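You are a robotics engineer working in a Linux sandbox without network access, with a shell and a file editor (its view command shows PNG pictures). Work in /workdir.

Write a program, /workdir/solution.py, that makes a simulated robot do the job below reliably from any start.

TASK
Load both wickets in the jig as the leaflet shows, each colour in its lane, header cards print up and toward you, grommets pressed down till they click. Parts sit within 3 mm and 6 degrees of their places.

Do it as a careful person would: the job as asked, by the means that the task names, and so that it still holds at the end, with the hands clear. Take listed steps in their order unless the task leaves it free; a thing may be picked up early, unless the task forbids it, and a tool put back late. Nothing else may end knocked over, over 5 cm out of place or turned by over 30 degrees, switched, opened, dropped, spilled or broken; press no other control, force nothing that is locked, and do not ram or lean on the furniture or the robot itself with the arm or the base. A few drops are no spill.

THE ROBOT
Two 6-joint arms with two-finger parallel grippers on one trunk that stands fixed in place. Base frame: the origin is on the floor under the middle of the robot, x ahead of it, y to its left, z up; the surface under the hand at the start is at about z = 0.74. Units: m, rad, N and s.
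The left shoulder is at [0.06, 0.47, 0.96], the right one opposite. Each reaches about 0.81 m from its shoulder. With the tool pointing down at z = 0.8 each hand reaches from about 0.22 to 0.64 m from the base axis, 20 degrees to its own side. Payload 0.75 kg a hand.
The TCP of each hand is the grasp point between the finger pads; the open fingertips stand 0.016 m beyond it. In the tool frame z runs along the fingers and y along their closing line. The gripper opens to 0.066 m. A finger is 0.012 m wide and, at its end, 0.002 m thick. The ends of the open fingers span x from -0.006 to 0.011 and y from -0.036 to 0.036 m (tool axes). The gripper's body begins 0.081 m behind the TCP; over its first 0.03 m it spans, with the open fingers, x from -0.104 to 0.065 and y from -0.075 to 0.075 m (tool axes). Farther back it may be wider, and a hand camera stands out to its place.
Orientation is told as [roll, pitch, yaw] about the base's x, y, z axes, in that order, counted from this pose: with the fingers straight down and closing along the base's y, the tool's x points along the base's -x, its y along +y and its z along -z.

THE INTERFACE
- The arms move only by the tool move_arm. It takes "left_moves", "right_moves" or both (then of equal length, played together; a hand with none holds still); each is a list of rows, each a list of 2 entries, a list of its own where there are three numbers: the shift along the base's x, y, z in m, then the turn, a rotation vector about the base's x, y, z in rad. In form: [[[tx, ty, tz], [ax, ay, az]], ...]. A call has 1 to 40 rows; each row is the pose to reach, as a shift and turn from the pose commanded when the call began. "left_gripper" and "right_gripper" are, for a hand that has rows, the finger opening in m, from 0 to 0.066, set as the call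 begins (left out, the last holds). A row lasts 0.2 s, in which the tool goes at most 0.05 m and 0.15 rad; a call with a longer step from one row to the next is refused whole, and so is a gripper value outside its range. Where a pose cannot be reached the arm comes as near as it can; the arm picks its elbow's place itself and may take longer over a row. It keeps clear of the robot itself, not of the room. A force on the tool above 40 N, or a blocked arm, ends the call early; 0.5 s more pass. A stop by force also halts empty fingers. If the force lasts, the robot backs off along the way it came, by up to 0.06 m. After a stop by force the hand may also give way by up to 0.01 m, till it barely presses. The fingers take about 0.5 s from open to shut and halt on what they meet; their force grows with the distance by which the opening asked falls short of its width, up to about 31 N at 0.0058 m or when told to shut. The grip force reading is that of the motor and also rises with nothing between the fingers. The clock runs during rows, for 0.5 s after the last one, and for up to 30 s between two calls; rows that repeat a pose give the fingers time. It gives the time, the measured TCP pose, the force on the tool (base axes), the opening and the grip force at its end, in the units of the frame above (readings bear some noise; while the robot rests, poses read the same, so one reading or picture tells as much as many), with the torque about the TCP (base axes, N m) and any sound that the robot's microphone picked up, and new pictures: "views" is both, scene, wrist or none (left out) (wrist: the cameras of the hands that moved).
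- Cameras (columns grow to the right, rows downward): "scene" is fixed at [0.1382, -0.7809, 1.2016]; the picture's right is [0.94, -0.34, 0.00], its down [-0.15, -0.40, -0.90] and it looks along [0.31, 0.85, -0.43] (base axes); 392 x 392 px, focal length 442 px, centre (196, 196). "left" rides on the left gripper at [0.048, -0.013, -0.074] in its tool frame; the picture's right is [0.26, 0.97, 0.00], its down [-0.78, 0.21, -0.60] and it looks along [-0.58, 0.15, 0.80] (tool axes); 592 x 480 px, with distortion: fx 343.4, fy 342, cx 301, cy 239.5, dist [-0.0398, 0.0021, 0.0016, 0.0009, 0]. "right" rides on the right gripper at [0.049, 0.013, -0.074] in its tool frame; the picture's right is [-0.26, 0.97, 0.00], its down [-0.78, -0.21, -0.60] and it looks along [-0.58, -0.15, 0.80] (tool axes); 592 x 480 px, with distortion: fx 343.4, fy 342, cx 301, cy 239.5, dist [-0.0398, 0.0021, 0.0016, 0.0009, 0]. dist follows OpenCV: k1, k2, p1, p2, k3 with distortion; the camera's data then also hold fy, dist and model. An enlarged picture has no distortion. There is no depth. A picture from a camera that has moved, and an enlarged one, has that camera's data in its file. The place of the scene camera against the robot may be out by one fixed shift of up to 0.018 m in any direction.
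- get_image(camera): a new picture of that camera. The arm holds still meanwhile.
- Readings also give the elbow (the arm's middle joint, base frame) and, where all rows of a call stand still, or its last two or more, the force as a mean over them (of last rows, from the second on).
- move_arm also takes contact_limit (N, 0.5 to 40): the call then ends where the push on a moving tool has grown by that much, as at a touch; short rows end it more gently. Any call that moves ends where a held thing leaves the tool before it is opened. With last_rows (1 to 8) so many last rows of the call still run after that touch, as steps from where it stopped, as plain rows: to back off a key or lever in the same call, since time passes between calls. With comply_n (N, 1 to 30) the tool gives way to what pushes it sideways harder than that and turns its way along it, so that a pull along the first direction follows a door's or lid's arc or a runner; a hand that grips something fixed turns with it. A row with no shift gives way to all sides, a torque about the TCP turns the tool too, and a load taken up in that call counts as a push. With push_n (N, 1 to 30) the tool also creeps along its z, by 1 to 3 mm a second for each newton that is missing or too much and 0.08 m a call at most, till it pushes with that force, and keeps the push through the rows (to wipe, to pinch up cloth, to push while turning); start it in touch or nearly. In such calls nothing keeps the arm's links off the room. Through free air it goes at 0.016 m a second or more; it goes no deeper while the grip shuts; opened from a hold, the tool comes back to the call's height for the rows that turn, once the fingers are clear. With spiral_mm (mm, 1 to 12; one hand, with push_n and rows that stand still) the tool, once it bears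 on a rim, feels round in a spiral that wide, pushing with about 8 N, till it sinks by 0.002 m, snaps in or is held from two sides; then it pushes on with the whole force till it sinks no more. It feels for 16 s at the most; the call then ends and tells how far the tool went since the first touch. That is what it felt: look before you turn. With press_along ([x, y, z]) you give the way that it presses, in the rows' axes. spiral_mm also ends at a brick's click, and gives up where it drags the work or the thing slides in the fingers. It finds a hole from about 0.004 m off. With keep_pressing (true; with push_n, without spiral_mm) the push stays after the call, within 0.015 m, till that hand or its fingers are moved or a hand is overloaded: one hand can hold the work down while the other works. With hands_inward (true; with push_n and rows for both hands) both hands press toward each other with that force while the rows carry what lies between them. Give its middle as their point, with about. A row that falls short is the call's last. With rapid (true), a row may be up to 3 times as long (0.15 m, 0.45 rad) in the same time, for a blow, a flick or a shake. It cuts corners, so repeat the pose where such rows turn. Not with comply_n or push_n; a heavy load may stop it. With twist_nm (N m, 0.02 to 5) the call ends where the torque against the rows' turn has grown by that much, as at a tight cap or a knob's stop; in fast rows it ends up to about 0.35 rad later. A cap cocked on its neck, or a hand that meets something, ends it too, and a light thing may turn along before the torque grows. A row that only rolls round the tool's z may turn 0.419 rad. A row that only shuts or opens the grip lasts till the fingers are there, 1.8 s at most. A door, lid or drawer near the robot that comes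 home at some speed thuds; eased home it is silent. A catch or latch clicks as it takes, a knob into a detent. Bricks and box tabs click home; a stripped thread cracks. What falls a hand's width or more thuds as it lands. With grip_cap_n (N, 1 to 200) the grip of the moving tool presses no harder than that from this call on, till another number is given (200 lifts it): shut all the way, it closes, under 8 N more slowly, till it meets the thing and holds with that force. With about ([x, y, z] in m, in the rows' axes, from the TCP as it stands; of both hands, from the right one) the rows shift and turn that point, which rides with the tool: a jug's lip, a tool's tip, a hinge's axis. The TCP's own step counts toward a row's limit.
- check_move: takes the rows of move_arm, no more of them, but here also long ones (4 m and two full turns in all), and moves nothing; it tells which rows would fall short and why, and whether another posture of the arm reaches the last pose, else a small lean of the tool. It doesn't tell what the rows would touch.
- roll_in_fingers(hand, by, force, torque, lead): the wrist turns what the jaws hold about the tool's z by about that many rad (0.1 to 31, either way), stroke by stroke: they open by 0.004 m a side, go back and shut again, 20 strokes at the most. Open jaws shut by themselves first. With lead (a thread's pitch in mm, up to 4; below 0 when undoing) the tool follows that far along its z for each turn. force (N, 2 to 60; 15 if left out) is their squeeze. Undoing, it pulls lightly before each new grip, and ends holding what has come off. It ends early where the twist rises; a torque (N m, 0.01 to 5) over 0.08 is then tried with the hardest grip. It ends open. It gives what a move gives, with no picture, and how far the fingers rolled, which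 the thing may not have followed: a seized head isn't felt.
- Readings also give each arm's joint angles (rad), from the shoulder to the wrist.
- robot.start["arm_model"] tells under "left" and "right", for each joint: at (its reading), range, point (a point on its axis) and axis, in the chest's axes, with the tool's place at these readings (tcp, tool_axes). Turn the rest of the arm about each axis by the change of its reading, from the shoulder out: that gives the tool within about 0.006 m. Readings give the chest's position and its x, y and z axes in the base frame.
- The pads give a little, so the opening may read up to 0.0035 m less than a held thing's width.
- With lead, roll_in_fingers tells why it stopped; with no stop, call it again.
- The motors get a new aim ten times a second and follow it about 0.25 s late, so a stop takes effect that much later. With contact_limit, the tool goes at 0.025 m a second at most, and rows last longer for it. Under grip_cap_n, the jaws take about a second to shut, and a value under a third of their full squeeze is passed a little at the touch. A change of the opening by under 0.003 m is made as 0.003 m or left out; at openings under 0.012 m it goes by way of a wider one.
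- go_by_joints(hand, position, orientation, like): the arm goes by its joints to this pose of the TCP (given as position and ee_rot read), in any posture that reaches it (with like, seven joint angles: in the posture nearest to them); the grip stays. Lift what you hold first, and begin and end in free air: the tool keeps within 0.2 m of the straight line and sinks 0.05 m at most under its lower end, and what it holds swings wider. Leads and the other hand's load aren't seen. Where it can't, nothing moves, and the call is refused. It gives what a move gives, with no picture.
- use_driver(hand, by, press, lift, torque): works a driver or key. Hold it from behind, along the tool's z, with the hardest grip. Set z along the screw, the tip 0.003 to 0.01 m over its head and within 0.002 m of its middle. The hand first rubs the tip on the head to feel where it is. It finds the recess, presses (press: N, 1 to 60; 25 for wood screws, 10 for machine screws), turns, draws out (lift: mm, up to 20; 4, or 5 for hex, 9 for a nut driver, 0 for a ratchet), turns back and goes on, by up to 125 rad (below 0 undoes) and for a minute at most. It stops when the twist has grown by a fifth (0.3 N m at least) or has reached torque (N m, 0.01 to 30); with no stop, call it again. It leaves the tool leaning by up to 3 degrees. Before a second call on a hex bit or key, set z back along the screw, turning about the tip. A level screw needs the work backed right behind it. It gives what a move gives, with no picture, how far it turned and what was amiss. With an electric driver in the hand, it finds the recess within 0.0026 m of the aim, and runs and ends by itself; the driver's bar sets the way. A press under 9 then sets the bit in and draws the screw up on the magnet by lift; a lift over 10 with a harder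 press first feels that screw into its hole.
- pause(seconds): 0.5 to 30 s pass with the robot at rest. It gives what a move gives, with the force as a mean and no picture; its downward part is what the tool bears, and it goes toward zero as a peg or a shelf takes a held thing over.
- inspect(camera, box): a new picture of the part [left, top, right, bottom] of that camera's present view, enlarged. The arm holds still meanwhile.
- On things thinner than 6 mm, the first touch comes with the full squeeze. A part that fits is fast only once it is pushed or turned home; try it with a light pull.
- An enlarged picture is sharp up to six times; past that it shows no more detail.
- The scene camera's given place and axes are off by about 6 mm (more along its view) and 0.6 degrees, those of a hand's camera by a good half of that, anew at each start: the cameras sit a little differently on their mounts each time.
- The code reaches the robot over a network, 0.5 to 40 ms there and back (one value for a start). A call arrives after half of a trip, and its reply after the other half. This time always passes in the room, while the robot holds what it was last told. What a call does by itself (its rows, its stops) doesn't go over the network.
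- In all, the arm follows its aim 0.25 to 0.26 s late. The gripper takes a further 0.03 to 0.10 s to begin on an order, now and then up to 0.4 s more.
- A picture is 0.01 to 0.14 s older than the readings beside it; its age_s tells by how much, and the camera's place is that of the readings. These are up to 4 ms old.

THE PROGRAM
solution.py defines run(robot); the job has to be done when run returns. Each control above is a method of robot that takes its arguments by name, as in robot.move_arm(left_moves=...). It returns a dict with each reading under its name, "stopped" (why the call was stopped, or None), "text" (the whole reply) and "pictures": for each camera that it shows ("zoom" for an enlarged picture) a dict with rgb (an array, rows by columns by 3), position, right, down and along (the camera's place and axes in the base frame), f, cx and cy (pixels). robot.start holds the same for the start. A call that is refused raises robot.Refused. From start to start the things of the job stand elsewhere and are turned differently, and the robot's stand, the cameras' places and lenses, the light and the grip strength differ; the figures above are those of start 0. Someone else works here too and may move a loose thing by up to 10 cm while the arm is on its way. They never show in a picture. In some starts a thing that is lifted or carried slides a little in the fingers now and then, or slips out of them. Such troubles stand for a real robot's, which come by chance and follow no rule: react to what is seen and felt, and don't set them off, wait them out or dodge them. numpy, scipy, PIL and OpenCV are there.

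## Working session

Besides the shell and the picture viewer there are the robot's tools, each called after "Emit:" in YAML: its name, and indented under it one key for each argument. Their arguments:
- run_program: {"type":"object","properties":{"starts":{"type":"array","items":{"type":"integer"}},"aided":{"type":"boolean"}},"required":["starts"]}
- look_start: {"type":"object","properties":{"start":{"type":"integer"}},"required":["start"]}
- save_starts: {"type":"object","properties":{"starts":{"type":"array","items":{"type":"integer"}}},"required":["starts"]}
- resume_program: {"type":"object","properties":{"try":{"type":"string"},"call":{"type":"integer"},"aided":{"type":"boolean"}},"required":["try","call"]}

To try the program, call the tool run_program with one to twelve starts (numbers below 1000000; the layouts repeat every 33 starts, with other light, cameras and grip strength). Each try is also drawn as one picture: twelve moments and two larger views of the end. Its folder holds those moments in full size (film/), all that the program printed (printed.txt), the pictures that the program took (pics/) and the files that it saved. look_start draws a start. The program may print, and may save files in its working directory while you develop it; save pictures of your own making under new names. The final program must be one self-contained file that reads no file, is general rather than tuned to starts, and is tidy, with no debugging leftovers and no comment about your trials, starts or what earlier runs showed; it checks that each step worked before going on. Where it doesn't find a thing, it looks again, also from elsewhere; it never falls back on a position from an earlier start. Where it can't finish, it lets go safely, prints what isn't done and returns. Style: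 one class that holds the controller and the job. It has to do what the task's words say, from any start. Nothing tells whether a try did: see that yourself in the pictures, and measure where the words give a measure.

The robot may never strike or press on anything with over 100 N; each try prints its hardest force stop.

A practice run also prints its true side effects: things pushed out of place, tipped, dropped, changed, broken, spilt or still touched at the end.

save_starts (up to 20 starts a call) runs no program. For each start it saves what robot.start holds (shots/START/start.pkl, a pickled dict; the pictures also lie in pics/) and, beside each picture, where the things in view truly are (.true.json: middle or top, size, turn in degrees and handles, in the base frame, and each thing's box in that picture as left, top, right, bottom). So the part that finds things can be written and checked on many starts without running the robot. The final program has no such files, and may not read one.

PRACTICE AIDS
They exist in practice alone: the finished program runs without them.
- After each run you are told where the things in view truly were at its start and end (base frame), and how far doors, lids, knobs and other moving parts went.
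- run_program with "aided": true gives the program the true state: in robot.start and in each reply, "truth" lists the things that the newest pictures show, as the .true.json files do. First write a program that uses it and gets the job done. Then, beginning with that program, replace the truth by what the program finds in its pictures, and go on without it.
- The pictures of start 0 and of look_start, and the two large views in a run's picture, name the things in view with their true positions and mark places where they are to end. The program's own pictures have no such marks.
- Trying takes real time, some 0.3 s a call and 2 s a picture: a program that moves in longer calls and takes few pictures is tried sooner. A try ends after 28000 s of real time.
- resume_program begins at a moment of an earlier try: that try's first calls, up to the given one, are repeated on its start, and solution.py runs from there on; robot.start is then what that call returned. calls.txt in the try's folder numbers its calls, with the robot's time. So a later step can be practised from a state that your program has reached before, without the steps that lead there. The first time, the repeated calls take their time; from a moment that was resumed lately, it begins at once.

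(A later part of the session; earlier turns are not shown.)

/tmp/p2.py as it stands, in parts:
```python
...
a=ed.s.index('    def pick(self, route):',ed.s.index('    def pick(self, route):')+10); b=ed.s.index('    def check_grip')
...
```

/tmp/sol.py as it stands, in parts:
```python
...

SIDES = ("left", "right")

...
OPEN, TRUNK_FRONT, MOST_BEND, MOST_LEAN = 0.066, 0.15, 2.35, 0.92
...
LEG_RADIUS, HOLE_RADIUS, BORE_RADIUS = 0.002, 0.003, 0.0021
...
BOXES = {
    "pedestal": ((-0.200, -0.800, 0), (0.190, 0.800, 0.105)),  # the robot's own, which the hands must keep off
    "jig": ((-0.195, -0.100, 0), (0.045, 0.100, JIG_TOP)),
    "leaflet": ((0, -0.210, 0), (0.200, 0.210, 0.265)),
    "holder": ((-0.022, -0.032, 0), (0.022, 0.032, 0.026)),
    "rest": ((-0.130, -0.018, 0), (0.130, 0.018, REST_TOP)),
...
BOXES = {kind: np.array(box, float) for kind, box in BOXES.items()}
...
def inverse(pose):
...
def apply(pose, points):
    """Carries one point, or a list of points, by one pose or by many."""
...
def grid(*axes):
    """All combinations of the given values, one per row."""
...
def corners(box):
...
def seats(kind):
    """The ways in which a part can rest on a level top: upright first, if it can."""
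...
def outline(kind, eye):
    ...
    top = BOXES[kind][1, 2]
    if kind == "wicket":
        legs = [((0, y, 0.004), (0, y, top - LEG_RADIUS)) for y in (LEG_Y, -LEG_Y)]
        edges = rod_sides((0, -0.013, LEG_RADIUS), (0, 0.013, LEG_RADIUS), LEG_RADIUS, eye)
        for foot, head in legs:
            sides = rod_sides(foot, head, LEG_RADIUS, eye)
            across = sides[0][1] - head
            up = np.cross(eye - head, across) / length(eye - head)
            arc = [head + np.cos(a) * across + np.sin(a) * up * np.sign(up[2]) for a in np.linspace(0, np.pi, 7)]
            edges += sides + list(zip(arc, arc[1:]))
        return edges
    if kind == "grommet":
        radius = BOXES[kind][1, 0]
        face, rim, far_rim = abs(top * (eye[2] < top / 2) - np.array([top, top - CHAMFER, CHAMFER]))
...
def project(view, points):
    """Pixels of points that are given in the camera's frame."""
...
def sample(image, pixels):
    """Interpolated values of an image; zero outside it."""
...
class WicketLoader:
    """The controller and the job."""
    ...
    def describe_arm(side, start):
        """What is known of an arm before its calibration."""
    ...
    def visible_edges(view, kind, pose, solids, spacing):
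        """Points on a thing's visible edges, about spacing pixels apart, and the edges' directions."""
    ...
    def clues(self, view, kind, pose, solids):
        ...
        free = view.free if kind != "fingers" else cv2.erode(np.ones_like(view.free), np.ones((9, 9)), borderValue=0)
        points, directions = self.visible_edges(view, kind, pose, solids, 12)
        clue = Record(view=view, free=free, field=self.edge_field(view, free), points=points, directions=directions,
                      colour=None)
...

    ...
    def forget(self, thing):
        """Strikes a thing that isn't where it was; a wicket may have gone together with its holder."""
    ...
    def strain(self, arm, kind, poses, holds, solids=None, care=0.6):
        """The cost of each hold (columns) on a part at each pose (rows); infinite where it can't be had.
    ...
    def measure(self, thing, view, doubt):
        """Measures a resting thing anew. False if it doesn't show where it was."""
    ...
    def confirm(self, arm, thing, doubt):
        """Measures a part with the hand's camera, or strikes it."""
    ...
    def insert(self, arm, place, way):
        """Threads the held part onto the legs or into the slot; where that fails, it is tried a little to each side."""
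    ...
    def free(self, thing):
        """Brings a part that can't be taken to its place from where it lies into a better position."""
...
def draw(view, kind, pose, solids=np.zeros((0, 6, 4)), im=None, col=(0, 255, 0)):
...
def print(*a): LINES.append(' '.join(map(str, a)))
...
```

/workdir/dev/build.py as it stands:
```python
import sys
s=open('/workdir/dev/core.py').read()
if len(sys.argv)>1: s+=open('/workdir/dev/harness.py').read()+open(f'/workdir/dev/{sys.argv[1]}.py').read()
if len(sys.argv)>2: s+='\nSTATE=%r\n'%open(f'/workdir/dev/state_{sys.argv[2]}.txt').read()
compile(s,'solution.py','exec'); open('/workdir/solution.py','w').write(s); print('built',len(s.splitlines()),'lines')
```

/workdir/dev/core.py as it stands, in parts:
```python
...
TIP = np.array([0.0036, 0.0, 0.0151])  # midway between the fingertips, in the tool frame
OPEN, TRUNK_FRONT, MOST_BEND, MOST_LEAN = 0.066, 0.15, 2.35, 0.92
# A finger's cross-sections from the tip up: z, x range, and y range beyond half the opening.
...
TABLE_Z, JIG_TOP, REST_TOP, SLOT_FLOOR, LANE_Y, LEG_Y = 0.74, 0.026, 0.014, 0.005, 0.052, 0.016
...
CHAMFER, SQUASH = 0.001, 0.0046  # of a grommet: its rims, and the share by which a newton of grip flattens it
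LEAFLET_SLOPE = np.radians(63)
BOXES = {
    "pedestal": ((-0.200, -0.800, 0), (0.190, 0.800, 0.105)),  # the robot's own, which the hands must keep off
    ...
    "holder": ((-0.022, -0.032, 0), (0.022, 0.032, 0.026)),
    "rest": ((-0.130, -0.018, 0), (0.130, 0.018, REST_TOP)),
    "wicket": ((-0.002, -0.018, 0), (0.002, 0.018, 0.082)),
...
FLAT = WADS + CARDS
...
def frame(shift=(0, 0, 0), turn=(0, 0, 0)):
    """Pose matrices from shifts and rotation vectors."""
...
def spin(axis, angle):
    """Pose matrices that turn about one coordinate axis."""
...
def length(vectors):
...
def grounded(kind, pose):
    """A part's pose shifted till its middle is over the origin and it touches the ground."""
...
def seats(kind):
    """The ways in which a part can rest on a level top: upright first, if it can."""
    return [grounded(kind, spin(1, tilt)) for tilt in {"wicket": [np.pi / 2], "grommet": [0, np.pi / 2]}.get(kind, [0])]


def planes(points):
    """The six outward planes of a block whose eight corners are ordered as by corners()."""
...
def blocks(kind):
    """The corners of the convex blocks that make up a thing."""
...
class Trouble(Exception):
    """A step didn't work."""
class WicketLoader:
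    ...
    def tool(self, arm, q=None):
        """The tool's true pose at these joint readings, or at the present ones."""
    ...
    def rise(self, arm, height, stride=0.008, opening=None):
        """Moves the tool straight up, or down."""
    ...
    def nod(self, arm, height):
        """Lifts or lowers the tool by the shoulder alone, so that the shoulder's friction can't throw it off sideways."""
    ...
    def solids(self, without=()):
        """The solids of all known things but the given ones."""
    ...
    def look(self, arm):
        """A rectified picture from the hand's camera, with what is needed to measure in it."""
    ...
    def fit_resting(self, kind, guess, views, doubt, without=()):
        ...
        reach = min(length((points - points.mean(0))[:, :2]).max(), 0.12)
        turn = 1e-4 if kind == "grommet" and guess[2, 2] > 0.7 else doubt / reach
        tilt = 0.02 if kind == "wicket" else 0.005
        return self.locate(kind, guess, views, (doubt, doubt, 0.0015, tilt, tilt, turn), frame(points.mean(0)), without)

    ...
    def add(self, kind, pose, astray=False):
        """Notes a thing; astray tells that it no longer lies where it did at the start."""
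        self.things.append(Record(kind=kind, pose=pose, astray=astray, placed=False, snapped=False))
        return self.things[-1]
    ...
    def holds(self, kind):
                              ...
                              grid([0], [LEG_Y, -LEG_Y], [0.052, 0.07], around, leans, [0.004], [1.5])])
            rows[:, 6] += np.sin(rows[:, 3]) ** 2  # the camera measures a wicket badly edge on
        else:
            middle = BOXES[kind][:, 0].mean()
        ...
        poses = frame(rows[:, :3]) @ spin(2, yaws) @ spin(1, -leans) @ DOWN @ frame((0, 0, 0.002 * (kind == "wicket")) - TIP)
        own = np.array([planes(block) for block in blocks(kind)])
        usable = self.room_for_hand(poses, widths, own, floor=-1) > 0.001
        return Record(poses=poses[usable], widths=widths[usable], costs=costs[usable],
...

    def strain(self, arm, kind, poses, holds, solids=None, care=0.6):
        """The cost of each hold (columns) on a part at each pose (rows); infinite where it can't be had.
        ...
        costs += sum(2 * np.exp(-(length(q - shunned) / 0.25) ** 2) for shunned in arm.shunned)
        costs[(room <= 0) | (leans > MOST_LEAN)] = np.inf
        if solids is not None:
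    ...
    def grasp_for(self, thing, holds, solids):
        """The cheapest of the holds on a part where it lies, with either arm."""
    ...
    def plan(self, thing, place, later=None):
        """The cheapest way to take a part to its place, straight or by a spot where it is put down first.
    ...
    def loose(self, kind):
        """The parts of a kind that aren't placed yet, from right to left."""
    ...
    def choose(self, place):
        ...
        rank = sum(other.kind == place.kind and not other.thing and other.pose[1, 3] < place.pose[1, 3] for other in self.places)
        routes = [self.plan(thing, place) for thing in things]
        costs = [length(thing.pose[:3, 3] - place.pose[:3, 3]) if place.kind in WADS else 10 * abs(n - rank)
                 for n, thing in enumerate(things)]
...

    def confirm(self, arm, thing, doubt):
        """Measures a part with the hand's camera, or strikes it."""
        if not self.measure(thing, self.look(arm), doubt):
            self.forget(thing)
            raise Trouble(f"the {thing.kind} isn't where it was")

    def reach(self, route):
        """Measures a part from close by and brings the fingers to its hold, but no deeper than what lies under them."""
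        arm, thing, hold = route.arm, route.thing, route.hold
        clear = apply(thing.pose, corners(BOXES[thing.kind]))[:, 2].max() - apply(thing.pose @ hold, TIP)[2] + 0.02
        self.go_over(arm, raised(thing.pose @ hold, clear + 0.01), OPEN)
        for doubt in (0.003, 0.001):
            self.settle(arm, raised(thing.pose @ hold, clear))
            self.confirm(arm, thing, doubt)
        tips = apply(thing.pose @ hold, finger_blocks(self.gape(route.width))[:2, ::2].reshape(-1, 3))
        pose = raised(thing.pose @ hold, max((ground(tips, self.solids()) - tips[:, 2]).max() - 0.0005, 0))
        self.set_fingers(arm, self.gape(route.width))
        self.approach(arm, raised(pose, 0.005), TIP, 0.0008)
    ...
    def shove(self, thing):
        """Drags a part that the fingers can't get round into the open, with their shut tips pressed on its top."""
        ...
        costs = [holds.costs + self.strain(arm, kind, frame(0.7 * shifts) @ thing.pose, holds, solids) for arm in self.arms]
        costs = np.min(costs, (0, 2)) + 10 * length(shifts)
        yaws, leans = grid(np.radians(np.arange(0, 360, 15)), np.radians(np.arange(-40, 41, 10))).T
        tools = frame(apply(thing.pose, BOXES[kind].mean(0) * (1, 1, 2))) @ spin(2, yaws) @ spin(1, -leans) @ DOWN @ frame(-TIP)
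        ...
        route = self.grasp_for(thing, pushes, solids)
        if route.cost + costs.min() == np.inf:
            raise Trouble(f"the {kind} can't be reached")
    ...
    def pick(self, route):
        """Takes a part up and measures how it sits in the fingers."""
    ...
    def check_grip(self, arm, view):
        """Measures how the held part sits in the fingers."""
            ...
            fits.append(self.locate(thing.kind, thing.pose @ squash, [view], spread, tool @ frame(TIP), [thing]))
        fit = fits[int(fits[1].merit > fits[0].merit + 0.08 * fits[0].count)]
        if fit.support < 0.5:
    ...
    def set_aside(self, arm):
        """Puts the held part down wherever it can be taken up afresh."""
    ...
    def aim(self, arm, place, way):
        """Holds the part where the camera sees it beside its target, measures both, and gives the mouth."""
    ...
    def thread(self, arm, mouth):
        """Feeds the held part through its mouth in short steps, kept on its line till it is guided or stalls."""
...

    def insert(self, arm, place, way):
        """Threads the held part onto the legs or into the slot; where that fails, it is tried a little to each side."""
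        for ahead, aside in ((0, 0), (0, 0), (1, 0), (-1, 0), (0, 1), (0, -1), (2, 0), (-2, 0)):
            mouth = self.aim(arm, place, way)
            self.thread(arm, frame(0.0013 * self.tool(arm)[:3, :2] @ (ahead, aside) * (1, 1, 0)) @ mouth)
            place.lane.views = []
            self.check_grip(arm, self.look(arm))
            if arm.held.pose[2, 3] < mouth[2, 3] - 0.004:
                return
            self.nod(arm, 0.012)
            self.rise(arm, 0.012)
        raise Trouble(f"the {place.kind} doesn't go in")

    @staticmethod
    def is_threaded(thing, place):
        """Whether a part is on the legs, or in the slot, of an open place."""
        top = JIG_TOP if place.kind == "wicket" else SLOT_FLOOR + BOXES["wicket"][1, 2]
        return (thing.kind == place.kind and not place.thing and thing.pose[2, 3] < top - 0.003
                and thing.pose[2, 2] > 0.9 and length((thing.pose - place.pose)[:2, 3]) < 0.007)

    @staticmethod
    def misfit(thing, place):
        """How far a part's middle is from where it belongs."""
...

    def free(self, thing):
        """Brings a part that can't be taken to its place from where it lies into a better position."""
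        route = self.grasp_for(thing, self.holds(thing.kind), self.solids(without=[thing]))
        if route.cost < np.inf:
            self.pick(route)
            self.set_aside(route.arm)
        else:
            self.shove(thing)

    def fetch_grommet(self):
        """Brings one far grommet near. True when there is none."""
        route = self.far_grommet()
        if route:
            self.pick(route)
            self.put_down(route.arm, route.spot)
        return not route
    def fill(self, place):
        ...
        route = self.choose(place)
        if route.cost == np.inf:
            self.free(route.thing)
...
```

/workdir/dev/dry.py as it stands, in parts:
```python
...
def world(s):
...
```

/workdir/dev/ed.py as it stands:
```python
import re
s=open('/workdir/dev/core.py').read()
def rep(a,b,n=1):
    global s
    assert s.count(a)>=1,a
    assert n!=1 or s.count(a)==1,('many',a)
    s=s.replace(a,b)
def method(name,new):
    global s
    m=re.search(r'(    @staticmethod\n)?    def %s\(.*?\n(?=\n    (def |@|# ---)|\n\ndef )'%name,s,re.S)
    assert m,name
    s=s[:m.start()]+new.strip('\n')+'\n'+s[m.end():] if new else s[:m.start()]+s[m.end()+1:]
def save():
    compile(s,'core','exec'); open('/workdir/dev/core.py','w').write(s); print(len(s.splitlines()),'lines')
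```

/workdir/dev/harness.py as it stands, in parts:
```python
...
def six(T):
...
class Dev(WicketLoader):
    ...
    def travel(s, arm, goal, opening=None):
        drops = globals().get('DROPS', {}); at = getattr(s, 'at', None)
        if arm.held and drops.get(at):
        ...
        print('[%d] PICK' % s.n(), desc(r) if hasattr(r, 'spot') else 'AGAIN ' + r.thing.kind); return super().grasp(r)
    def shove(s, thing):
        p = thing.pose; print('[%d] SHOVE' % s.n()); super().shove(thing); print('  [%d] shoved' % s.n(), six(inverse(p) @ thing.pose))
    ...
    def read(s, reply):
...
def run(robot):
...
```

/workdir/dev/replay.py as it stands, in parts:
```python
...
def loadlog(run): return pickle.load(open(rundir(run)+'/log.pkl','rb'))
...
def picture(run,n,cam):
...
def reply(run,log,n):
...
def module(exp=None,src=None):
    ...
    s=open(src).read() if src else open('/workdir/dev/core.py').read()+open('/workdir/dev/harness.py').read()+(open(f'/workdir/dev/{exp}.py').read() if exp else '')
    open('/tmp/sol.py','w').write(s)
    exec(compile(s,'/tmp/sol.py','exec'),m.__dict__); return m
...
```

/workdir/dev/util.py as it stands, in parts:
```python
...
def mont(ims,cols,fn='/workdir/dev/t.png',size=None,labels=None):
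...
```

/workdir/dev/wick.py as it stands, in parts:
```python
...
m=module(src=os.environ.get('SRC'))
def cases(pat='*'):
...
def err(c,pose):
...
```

```bash
cd /workdir/dev; cat > w3.py <<'E'
from wick import *
want=[a.split(':') for a in sys.argv[1:]]; ims=[];lab=[]
for r,n in want:
  for job,c,views in cases('*start'+r):
    if c['n']==int(n) and c['who'][0]=='check_grip':
        v=views[0]; im=np.ascontiguousarray(np.clip(v.image*(.6+.4*v.free[...,None]),0,255).astype('u1'))
        p=m.project(v,m.apply(m.inverse(v.camera)@c['pose'],m.corners(m.BOXES['wicket']))); ce=(p.min(0)+p.max(0))/2; z=1.6
        M=np.array([[z,0,250-z*ce[0]],[0,z,250-z*ce[1]]]); im=cv2.warpAffine(im,M,(500,500),flags=cv2.INTER_CUBIC); w=m.Record(camera=v.camera,focal=v.focal*z,centre=v.centre*z+M[:,2])
        ims.append(m.draw(w,'wicket',c['pose'],im=im)); lab.append(f'{r}:{n} {err(c,c["pose"]).round()}'); break
mont(ims,3,fn='/workdir/dev/t.png',labels=lab)
E
python w3.py 2:94 4:93 6:124 8:151 9:99 7:193
```

```text
(no output)
```

View /workdir/dev/t.png

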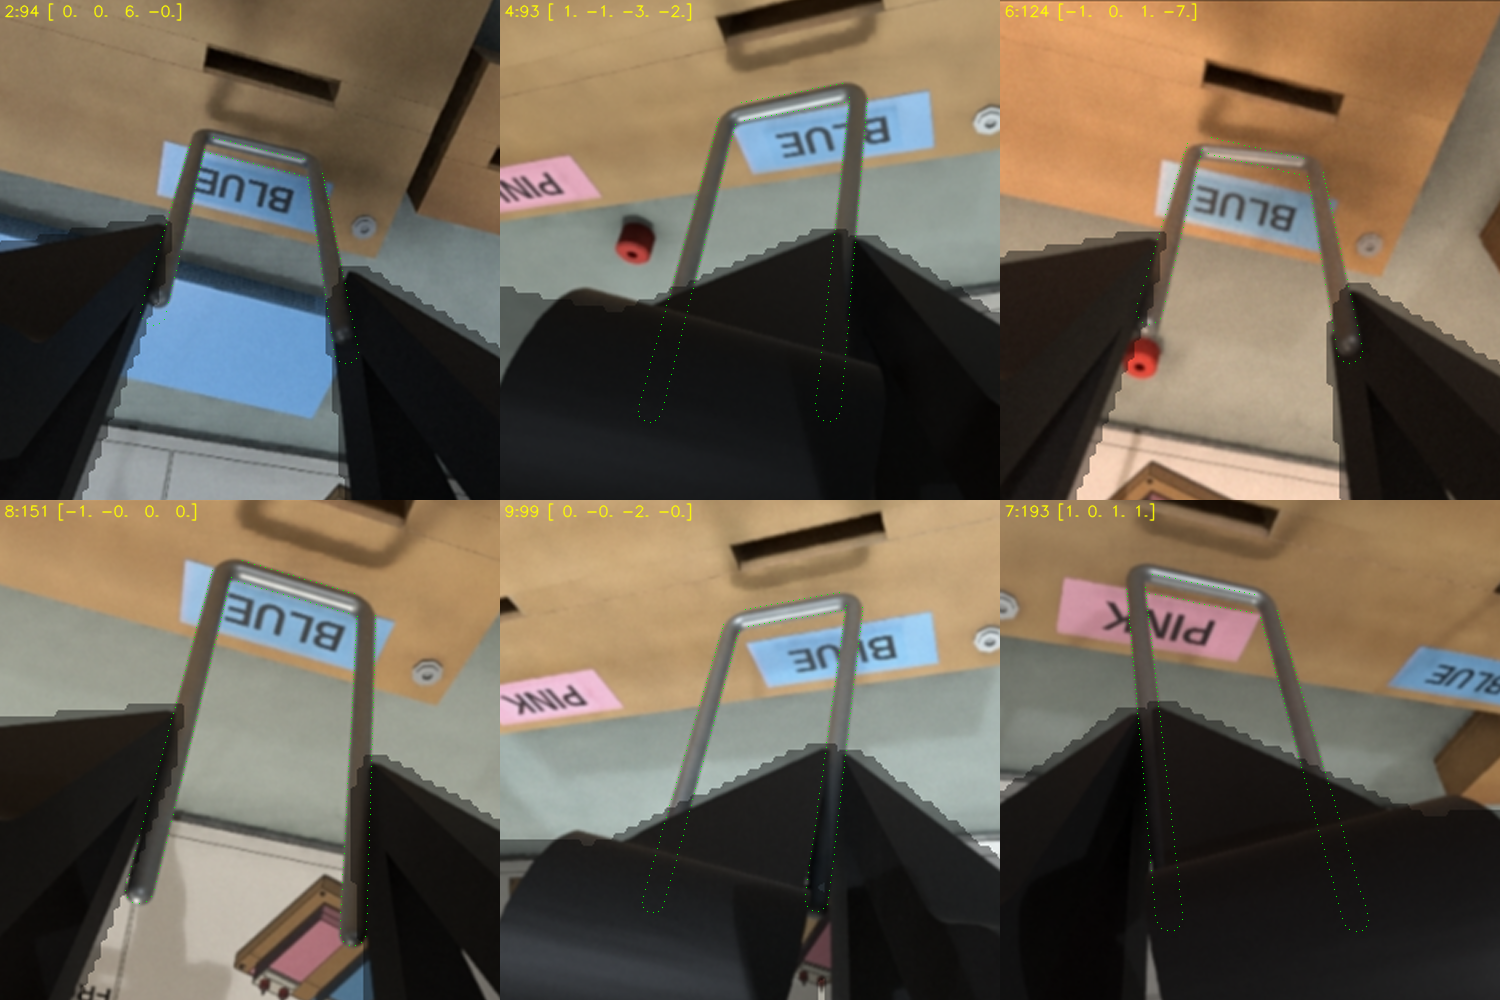

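```bash
cd /workdir; python - <<'E'
import sys; sys.path.insert(0,'/workdir/dev')
from ed import *
rep('''        points, directions = self.visible_edges(view, kind, pose, solids, 12)
        clue = Record(''','''        if kind == "wicket":  # the glints along the wire would pass for its edges
            view = Record(**{**vars(view), "image": cv2.morphologyEx(view.image, cv2.MORPH_OPEN, np.ones((OPN, OPN)))})
        points, directions = self.visible_edges(view, kind, pose, solids, 12)
        clue = Record(''')
rep('''            arc = [head + np.cos(a) * across + np.sin(a) * up * np.sign(up[2]) for a in np.linspace(0, np.pi, 7)]
            edges += sides + list(zip(arc, arc[1:]))''','''            up *= np.sign(up[2])
            arc = [head + np.cos(a) * across + np.sin(a) * up for a in np.linspace(0, np.pi, 7)]
            bend = [(0, foot[1], LEG_RADIUS) + np.cos(a) * across * np.sign(across[1] * foot[1]) - np.sin(a) * up
                    for a in np.linspace(0, np.pi / 2, 5)]
            edges += sides + list(zip(arc, arc[1:])) + list(zip(bend, bend[1:])) * ARC''')
rep('SIDES = ("left", "right")','import os; OPN = int(os.environ.get("OPN", 5)); ARC = int(os.environ.get("ARC", 1))\nSIDES = ("left", "right")')
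save()
E
cd dev; sed -i "s#open('/tmp/sol.py','w').write(s)#open('/tmp/sol.py','w').write(s)#" replay.py; for p in "1 1" "5 0"; do set -- $p; (echo $p $(OPN=$1 ARC=$2 python w2.py)) & done; wait;  for p in "5 1" "7 1"; do set -- $p; (echo $p $(OPN=$1 ARC=$2 python w2.py)) & done; wait
```

```text
1642 lines
5 0 58 bad [ 7 18 15] rms real [0.85 0.61 1.41 1.45] slid [0.76 0.53 1.7 1.76]
1 1 58 bad [ 7 18 22] rms real [0.91 0.63 1.26 1.08] slid [0.99 0.65 1.89 1.99]
7 1 58 bad [ 6 15 14] rms real [0.85 0.6 1.34 1.01] slid [0.8 0.56 1.88 1.53]
5 1 58 bad [ 5 15 12] rms real [0.85 0.6 1.24 1.1 ] slid [0.79 0.55 1.76 1.61]
```

```bash
cd /workdir; python - <<'E'
import sys; sys.path.insert(0,'/workdir/dev')
from ed import *
rep('np.ones((OPN, OPN))','np.ones((5, 5))'); rep(' * ARC','')
rep('import os; OPN = int(os.environ.get("OPN", 5)); ARC = int(os.environ.get("ARC", 1))\n','import os; OPN = float(os.environ.get("OPN", 0.08))\n')
rep('fits[0].merit + 0.08 * fits','fits[0].merit + OPN * fits')
save()
E
cd dev; (OPN=0.08 python w2.py v >/tmp/a.txt &  OPN=0.03 python w2.py > /tmp/b.txt; wait); cat /tmp/a.txt /tmp/b.txt
```

```text
1642 lines
start3 127 aim [0 0 0 0] [1 0 2 2] [0 0 3 1]
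start3 142 insert [0 0 0 0] [ 0  0 -1  2] [ 1  0 -3  5]
start4 90 pick [ 2 -1  0 -1] [  1  -1 -12   0] [ 1 -1  1 -1]
start4 115 aim [ 1 -1 -3 -2] [ 1 -1 -1 -1] [ 1 -1 -2 -1]
start4 145 aim [ 1 -1 -2 -1] [ 0 -1  5  1] [ 1 -1 -1 -1]
start4 187 aim [ 3 -1  0 -3] [-1  0  3  3] [ 3 -1  0 -3]
start4 208 aim [ 2 -1 -2 -2] [ 0 -1  0  0] [ 1 -1 -3 -2]
start4 238 aim [ 2 -1 -2 -2] [0 0 1 1] [ 1 -1 -1  0]
start4 328 pick [1 0 0 0] [  0   0 -10   2] [0 0 1 1]
start5 127 pick [0 0 1 0] [0 0 1 0] [ 0 -1  0  4]
start5 150 insert [0 0 0 0] [1 0 0 1] [ 1  0 -1  3]
start6 91 pick [ 0  0  0 -1] [-1  0  3 -4] [ 0  0 -1  0]
start6 185 aim [ 0  1 -2 -3] [1 1 0 0] [1 0 0 0]
start6 211 aim [ 1  0 -4  0] [ 1  0 -2  3] [ 1  0 -1  1]
start6 228 aim [1 0 0 0] [1 0 0 2] [ 0  0  3 -1]
start6 378 pick [ 0  1 -1  1] [ 0  1 -4  0] [ 0  1 -6  0]
start6 381 aim [ 0  1 -2  1] [ 3  2 -4  5] [ 2  2 -3  3]
start7 164 insert [0 0 1 0] [-1  0  4 -1] [0 0 1 1]
start7 190 pick [2 1 0 1] [ 1  1 -4  0] [2 1 0 1]
start7 193 aim [1 0 0 1] [ 0  0  4 -1] [ 0  0  2 -1]
start7 216 insert [1 0 1 1] [1 0 3 1] [2 0 1 3]
start8 164 insert [0 0 0 0] [0 0 0 2] [ 0  0  2 11]
start8 211 insert [ 0 -1 -1 -1] [ 1 -1 -2 -4] [-1 -1  0  1]
start9 96 pick [ 1  0 -1 -1] [ 1  0 -3  0] [ 1  0  1 -1]
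start9 165 insert [0 0 0 0] [-1  0  2  3] [ 0  0 -1 -3]
58 bad [ 5 15 12] rms real [0.85 0.6  1.24 1.1 ] slid [0.79 0.55 1.76 1.61]
58 bad [ 6 13  9] rms real [0.85 0.6  1.24 1.1 ] slid [0.75 0.53 1.7  1.37]
```

```bash
cd /workdir; cat > dev/t12.py <<'E'
import sys; sys.path.insert(0,'/workdir/dev')
from replay import *
m=module(); run='033_start5'; D=loadlog(run); st=reply(run,D['log'],0); arms={s:m.WicketLoader.describe_arm(s,st) for s in m.SIDES}
rest=[t for t in D['extra'][-1]['things'] if t['kind']=='rest']; rest=max(rest,key=lambda t:t['pose'][1,3])['pose']
print([t for l in D['log'] for t in l[2].get('truth',[]) if 'rest' in t['name']][0])
ims=[]
for n,side,cam,focal,centre in D['fits'][97]['views'][-2:]:
    im=cv2.remap(picture(run,n,side),*arms[side].rectify,cv2.INTER_CUBIC); v=m.Record(camera=cam,focal=focal,centre=centre)
    for z in (.002,.014):
        P=m.grid(np.arange(-.04,.04,.00025),np.arange(-.15,.15,.00025),[z])[:,[1,0,2]]
        u=m.project(v,m.apply(m.inverse(cam)@rest,P)).reshape(320,-1,2); o=m.sample(im,u).copy()
        for x in range(-140,150,10): cv2.line(o,(600+4*x,0),(600+4*x,14 if x%50 else 40),(255,255,0),1)
        for y in(-18,18): o[160+4*y,::8]=(0,255,0)
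        ims.append(o[30*0:290])
cv2.imwrite('/workdir/dev/t.png',np.vstack(ims)[:,:,::-1])
E
python dev/t12.py
```

```text
{'name': 'card rest', 'centre': [0.452, -0.388, 0.747], 'size': [0.036, 0.26, 0.014], 'yaw': -106.0, 'tilt': 0, 'foot_top_z': [0.74, 0.754]}
```

View /workdir/dev/t.png

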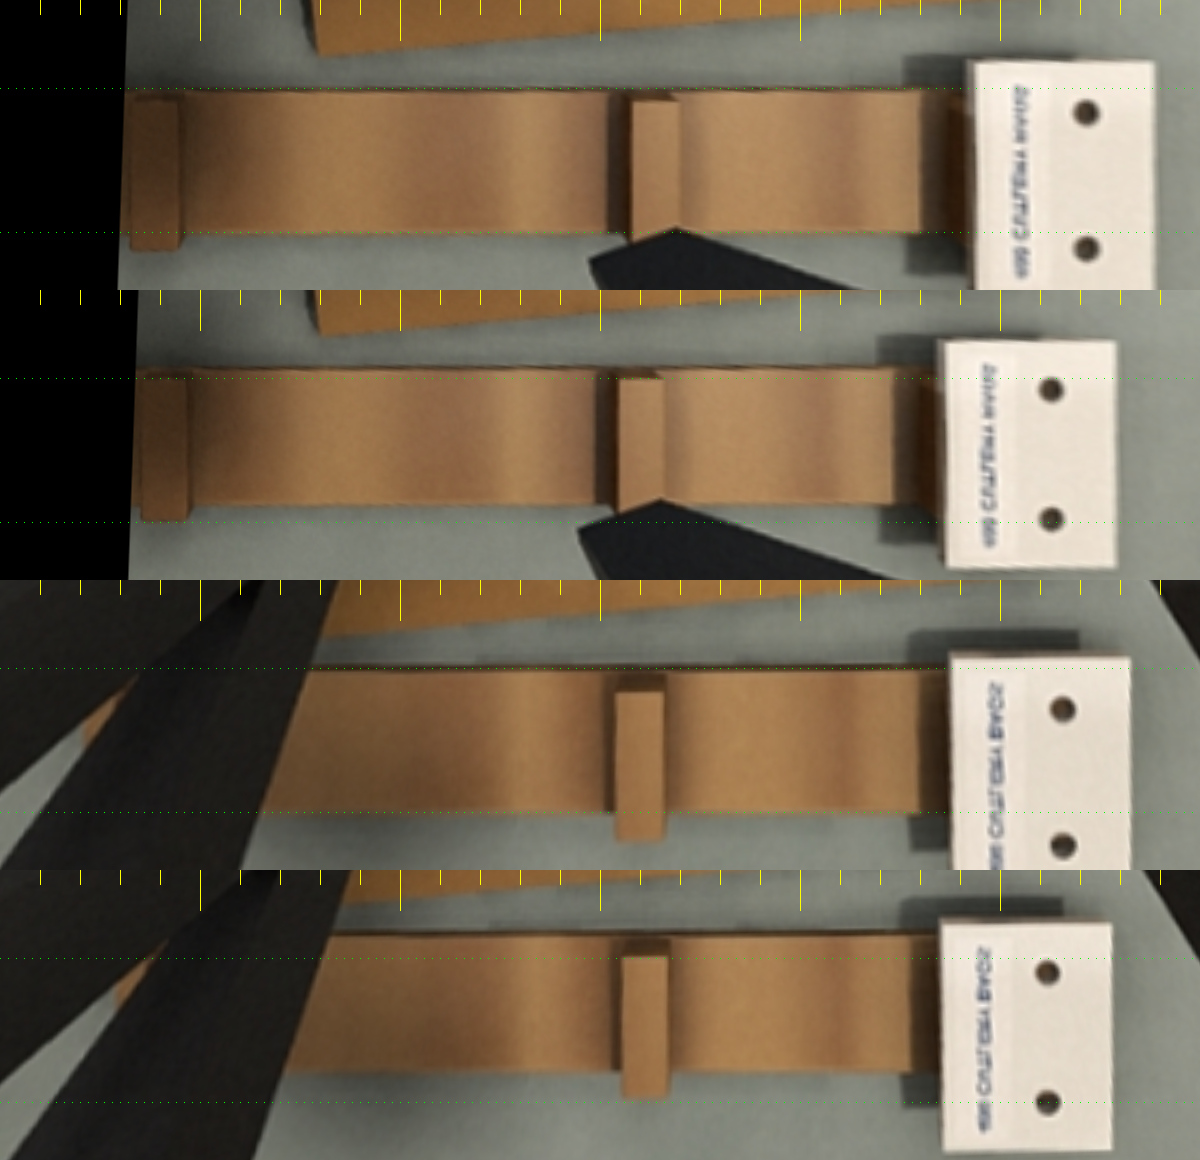

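```bash
cd /workdir; python - <<'E'
import sys; sys.path.insert(0,'/workdir/dev')
from ed import *
rep('import os; OPN = float(os.environ.get("OPN", 0.08))\n',''); rep('OPN * fits','0.04 * fits')
rep('''    "rest": ((-0.130, -0.018, 0), (0.130, 0.018, REST_TOP)),''','''    "rest": ((-0.130, -0.018, 0), (0.130, 0.018, 0.003)),''')
rep('''LEAFLET_SLOPE = np.radians(63)''','''LEAFLET_SLOPE = np.radians(63)
RIBS = ((-0.116, -0.102), (0.004, 0.018), (0.088, 0.124))  # along a card rest''')
rep('''    if kind == "wicket":
        return [points * (1, LEG''','''    if kind == "rest":
        return [points] + [grid(rib, BOXES[kind][:, 1], (0, REST_TOP)) for rib in RIBS]
    if kind == "wicket":
        return [points * (1, LEG''')
rep('''    """The ways in which a part can rest on a level top: upright first, if it can."""
    return [grounded(kind, spin(1, tilt)) for tilt in {"wicket": [np.pi / 2], "grommet": [0, np.pi / 2]}.get(kind, [0])]''',
'''    """The ways in which a part can rest on a level top, the steadiest first."""
    tilts = {"wicket": (np.pi / 2, 0), "grommet": (0, np.pi / 2)}.get(kind, [0])
    return [grounded(kind, spin(1, tilt)) for tilt in tilts]''')
rep('''        turn = 1e-4 if kind == "grommet" and guess[2, 2] > 0.7 else doubt / reach
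''','''        turn = {"grommet": 1e-4, "wicket": 0.03}.get(kind, doubt / reach) if guess[2, 2] > 0.7 else doubt / reach
''')
rep('''            rows[:, 6] += np.sin(rows[:, 3]) ** 2  # the camera measures a wicket badly edge on
''','')
rep('''        own = np.array([planes(block) for block in blocks(kind)])
''','''        if kind == "wicket":  # a camera in its plane measures it badly
            costs = costs + 4 * np.exp(-(apply(poses, EYE)[:, 0] / 0.025) ** 2)
        own = np.array([planes(block) for block in blocks(kind)])
''')
rep('''OPEN, TRUNK_FRONT''','''EYE = np.array([0.048, 0.0, -0.074])  # about where a hand's camera is
OPEN, TRUNK_FRONT''')
method('insert','''    def insert(self, arm, place, way):
        """Threads the held part onto the legs or into the slot.

        Where it stalls, the height of the touch tells how far the camera misjudged its distance, and it
        is tried again, a little to each side.
        """
        bias, turned = np.zeros(3), [(0, 0, 1), (0, 0, -1)] * (place.kind == "wicket")
        for ahead, aside, turn in [(0, 0, 0), (0, 0, 0), *turned, (1, 0, 0), (-1, 0, 0), (0, 1, 0), (0, -1, 0), (2, 0, 0), (-2, 0, 0)]:
            mouth = self.aim(arm, place, way)
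            offset = 0.0013 * self.tool(arm)[:3, :2] @ (ahead, aside) * (1, 1, 0)
            self.thread(arm, frame(bias + offset) @ mouth @ spin(2, 0.07 * turn))
            place.lane.views = []
            view = self.look(arm)
            self.check_grip(arm, view)
            height, sight = (arm.held.pose - mouth)[2, 3], (arm.held.pose - view.camera)[:3, 3]
            if height < -0.004:
                return
            bias = sight / min(sight[2], -0.05) * np.clip(height + 0.0007, -0.003, 0.003)
            self.nod(arm, 0.012)
            self.rise(arm, 0.012)
        raise Trouble(f"the {place.kind} doesn't go in")
''')
method('free','''    def free(self, thing):
        """Brings a part that can't be taken to its place from where it lies into a better position."""
        holds = self.holds(thing.kind)
        if thing.kind in FLAT:  # one that lies on a slant may be taken with upright fingers, too
            roll = np.arctan2(*thing.pose[2, 1:3])
            level = spin(0, -roll) @ frame((0, 0, -BOXES[thing.kind][1, 1] * abs(np.sin(roll))))
            holds = Record(poses=np.concatenate([holds.poses, level @ holds.poses]), costs=np.tile(holds.costs, 2),
                           widths=np.append(holds.widths, holds.widths * np.cos(roll)))
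        route = self.grasp_for(thing, holds, self.solids(without=[thing]))
        if route.cost < np.inf:
            self.pick(route)
            self.set_aside(route.arm)
        else:
            self.shove(thing)
''')
rep('''        costs = np.min(costs, (0, 2)) + 10 * length(shifts)
''','''        costs = np.minimum(np.min(costs, (0, 2)) + 10 * length(shifts), 50 - length(shifts) - self.random.random(len(shifts)) / 50)
''')
rep('''        if route.cost + costs.min() == np.inf:''','''        if route.cost == np.inf:''')
save()
E
grep -n "roll = np.arctan2" -B6 -A3 dev/core.py | head -5; cat > dev/dry2.py <<'E'
from dry import *
rng=np.random.default_rng(0)
for kind,tilt,n in(('wicket',np.pi/2,0),('grommet',np.pi/2,10)):
  res=[]
  for s in [0,3,7,9,14,20,21,26]:
    job=world(s)
    for p in job.places[:n]:
        L=job.loose(p.kind)
        t=L[0] if L else job.add(p.kind,p.pose)
        t.pose=p.pose; t.placed=True; p.thing=t
    place=job.places[n]; L=job.loose(kind); t=L[0] if L else job.add(kind,np.eye(4))
    seat=m.grounded(kind,m.spin(1,tilt)); spots,_=job.spots(kind,seat,job.solids(without=[t]))
    spots=spots[(spots[:,0,3]>-.15)&(abs(spots[:,1,3])<.3)]
    for pose in spots[:3]:
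        t.pose=pose; r=job.plan(t,place); res.append('%.1f%s'%(r.cost,'v' if r.spot is not None else ''))
  print(kind,res,flush=True)
E
cd dev; time python dry2.py
```

```text
1662 lines
1572-        raise Trouble("too many troubles")
1573-
1574-    def free(self, thing):
1575-        """Brings a part that can't be taken to its place from where it lies into a better position."""
1576-        holds = self.holds(thing.kind)
wicket ['14.6', '6.1', '11.6', '6.5', '7.6', 'inf', '17.3', '6.1', '7.8', '7.1', '6.9', '11.6', 'inf', '6.6', '6.5', '6.7', '6.2', '11.5', '16.3', '6.6', '6.5', '7.9', '12.2', '7.8']
grommet ['8.8', '8.0', '15.2', '7.2v', 'inf', '6.1', '7.6v', '6.6', '7.5', '6.9', '9.2', '8.3', '7.2v', 'inf', '6.2', '6.7', 'inf', 'inf', '7.2v', '6.2', '9.1v', '8.0v', '6.8', '7.3v']
real	0m46.356s
user	0m42.976s
sys	0m3.517s
```

```bash
cd /workdir; python - <<'E'
import sys; sys.path.insert(0,'/workdir/dev')
from ed import *
rep('''    def strain(self, arm, kind, poses, holds, solids=None, care=0.6):''','''    def strain(self, arm, kind, poses, holds, solids=None, care=0.6, most_lean=MOST_LEAN):''')
rep('(leans > MOST_LEAN)','(leans > most_lean)')
rep('''astray=astray, placed=False, snapped=False))''','''astray=astray, blank=False, placed=False, snapped=False))''')
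method('confirm','''    def confirm(self, arm, thing, doubt):
        """Measures a part with the hand's camera, or strikes it. Returns the view."""
        view = self.look(arm)
        if not self.measure(thing, view, doubt):
            self.forget(thing)
            raise Trouble(f"the {thing.kind} isn't where it was")
        return view

    @staticmethod
    def shows_print(view, header):
        """Whether the line of print shows on a header's top."""
        spots = grid(np.linspace(-0.016, -0.012, 5), np.linspace(-0.018, 0.018, 73), [BOXES["header"][1, 2]])
        pixels = project(view, apply(inverse(view.camera) @ header.pose, spots)).reshape(5, -1, 2)
        shades = np.log(sample(view.image, pixels)[..., 0] + 4)
        print("   PRINT", np.percentile(abs(shades - cv2.blur(shades, (9, 1))), 60), sample(view.free, pixels).mean())
        return np.percentile(abs(shades - cv2.blur(shades, (9, 1))), 60) > 0.02
''')
rep('''            self.confirm(arm, thing, doubt)
        tips = apply(thing.pose @ hold''','''            view = self.confirm(arm, thing, doubt)
        if thing.kind == "header" and not thing.blank and not self.shows_print(view, thing):
            thing.blank = True
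            raise Trouble("a header lies print down")
        tips = apply(thing.pose @ hold''')
rep('''    def fetch_grommet(self):''','''    def turn_over(self, thing):
        """Tips a header that lies print down past its edge and lets it fall on its other face."""
        kind, holds, solids = thing.kind, self.holds(thing.kind), self.solids(without=[thing])
        spots, cramped = self.spots(kind, seats(kind)[0], solids)
        spots = frame((0, 0, 0.02)) @ spots[np.argsort(cramped)[:120]] @ inverse(seats(kind)[0])
        spots = np.concatenate([spots @ grounded(kind, spin(1, tilt)) for tilt in (2.0, -2.0)])
        costs = np.array([self.strain(arm, kind, thing.pose[None], holds, solids)
                          + self.strain(arm, kind, spots, holds, solids, 0.2, 1.3) for arm in self.arms])
        if costs.min() == np.inf:
            return self.free(thing)
        arm, spot, hold = np.unravel_index(costs.argmin(), costs.shape)
        self.pick(Record(arm=self.arms[arm], thing=thing, hold=holds.poses[hold], width=holds.widths[hold]))
        self.put_down(self.arms[arm], spots[spot])

    def fetch_grommet(self):''')
rep('''        if route.cost == np.inf:
            self.free(route.thing)''','''        if route.thing.blank:
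            self.turn_over(route.thing)
        elif route.cost == np.inf:
            self.free(route.thing)''')
rep('''        routes = [self.plan(thing, place) for thing in things]
''','''        for thing in things:
            if thing.kind == "grommet" and thing.pose[2, 2] < 0.5:  # it lies on its side, so either end may come up
                cost, pose = self.plan(thing, place).cost, thing.pose
                thing.pose = pose @ frame((0, 0, BOXES["grommet"][1, 2]), (np.pi, 0, 0))
                thing.pose = pose if cost < self.plan(thing, place).cost else thing.pose
        routes = [self.plan(thing, place) for thing in things]
''')
save()
E
python - <<'E'
s=open('/workdir/dev/harness.py').read()
s=s.replace("""    def shove(s, thing):""","""    def shows_print(s, view, header):
        r = super().shows_print(view, header)
        if globals().get('FLIP') and not getattr(s, 'flipped', 0): s.flipped = 1; return False
        return r
    def put_down(s, arm, spot):
        print('  [%d] put_down' % s.n(), six(spot)); super().put_down(arm, spot)
    def shove(s, thing):""")
s=s.replace("drops = globals().get('DROPS', {});","drops = s.__dict__.setdefault('drops', {k: list(v) for k, v in globals().get('DROPS', {}).items()});")
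open('/workdir/dev/harness.py','w').write(s)
E
cat > dev/e7.py <<'E'
VERBOSE = ()
FLIP = True
class Enough(BaseException): pass
def experiment(job):
    job.verbose = False; old = job.recover; job.patience = 25
    r = np.random.default_rng(int(1e4 * abs(job.robot.start['left_position'][0])))
    job.drops = {int(r.integers(0, 2)): [r.uniform(.1, .9)], int(r.integers(2, 8)): [r.uniform(.1, .9)], int(r.integers(10, 14)): [r.uniform(.1, .9)]}
    def recover():
        if sum('SHOVE' in x or x.startswith('Trouble') for x in LINES) > 16: raise Enough
        old()
    job.recover = recover
    with suppress(Enough): job.run()
    job.robot.get_image(camera='scene')
E
python dev/build.py e7
```

```text
1697 lines
built 1848 lines
```

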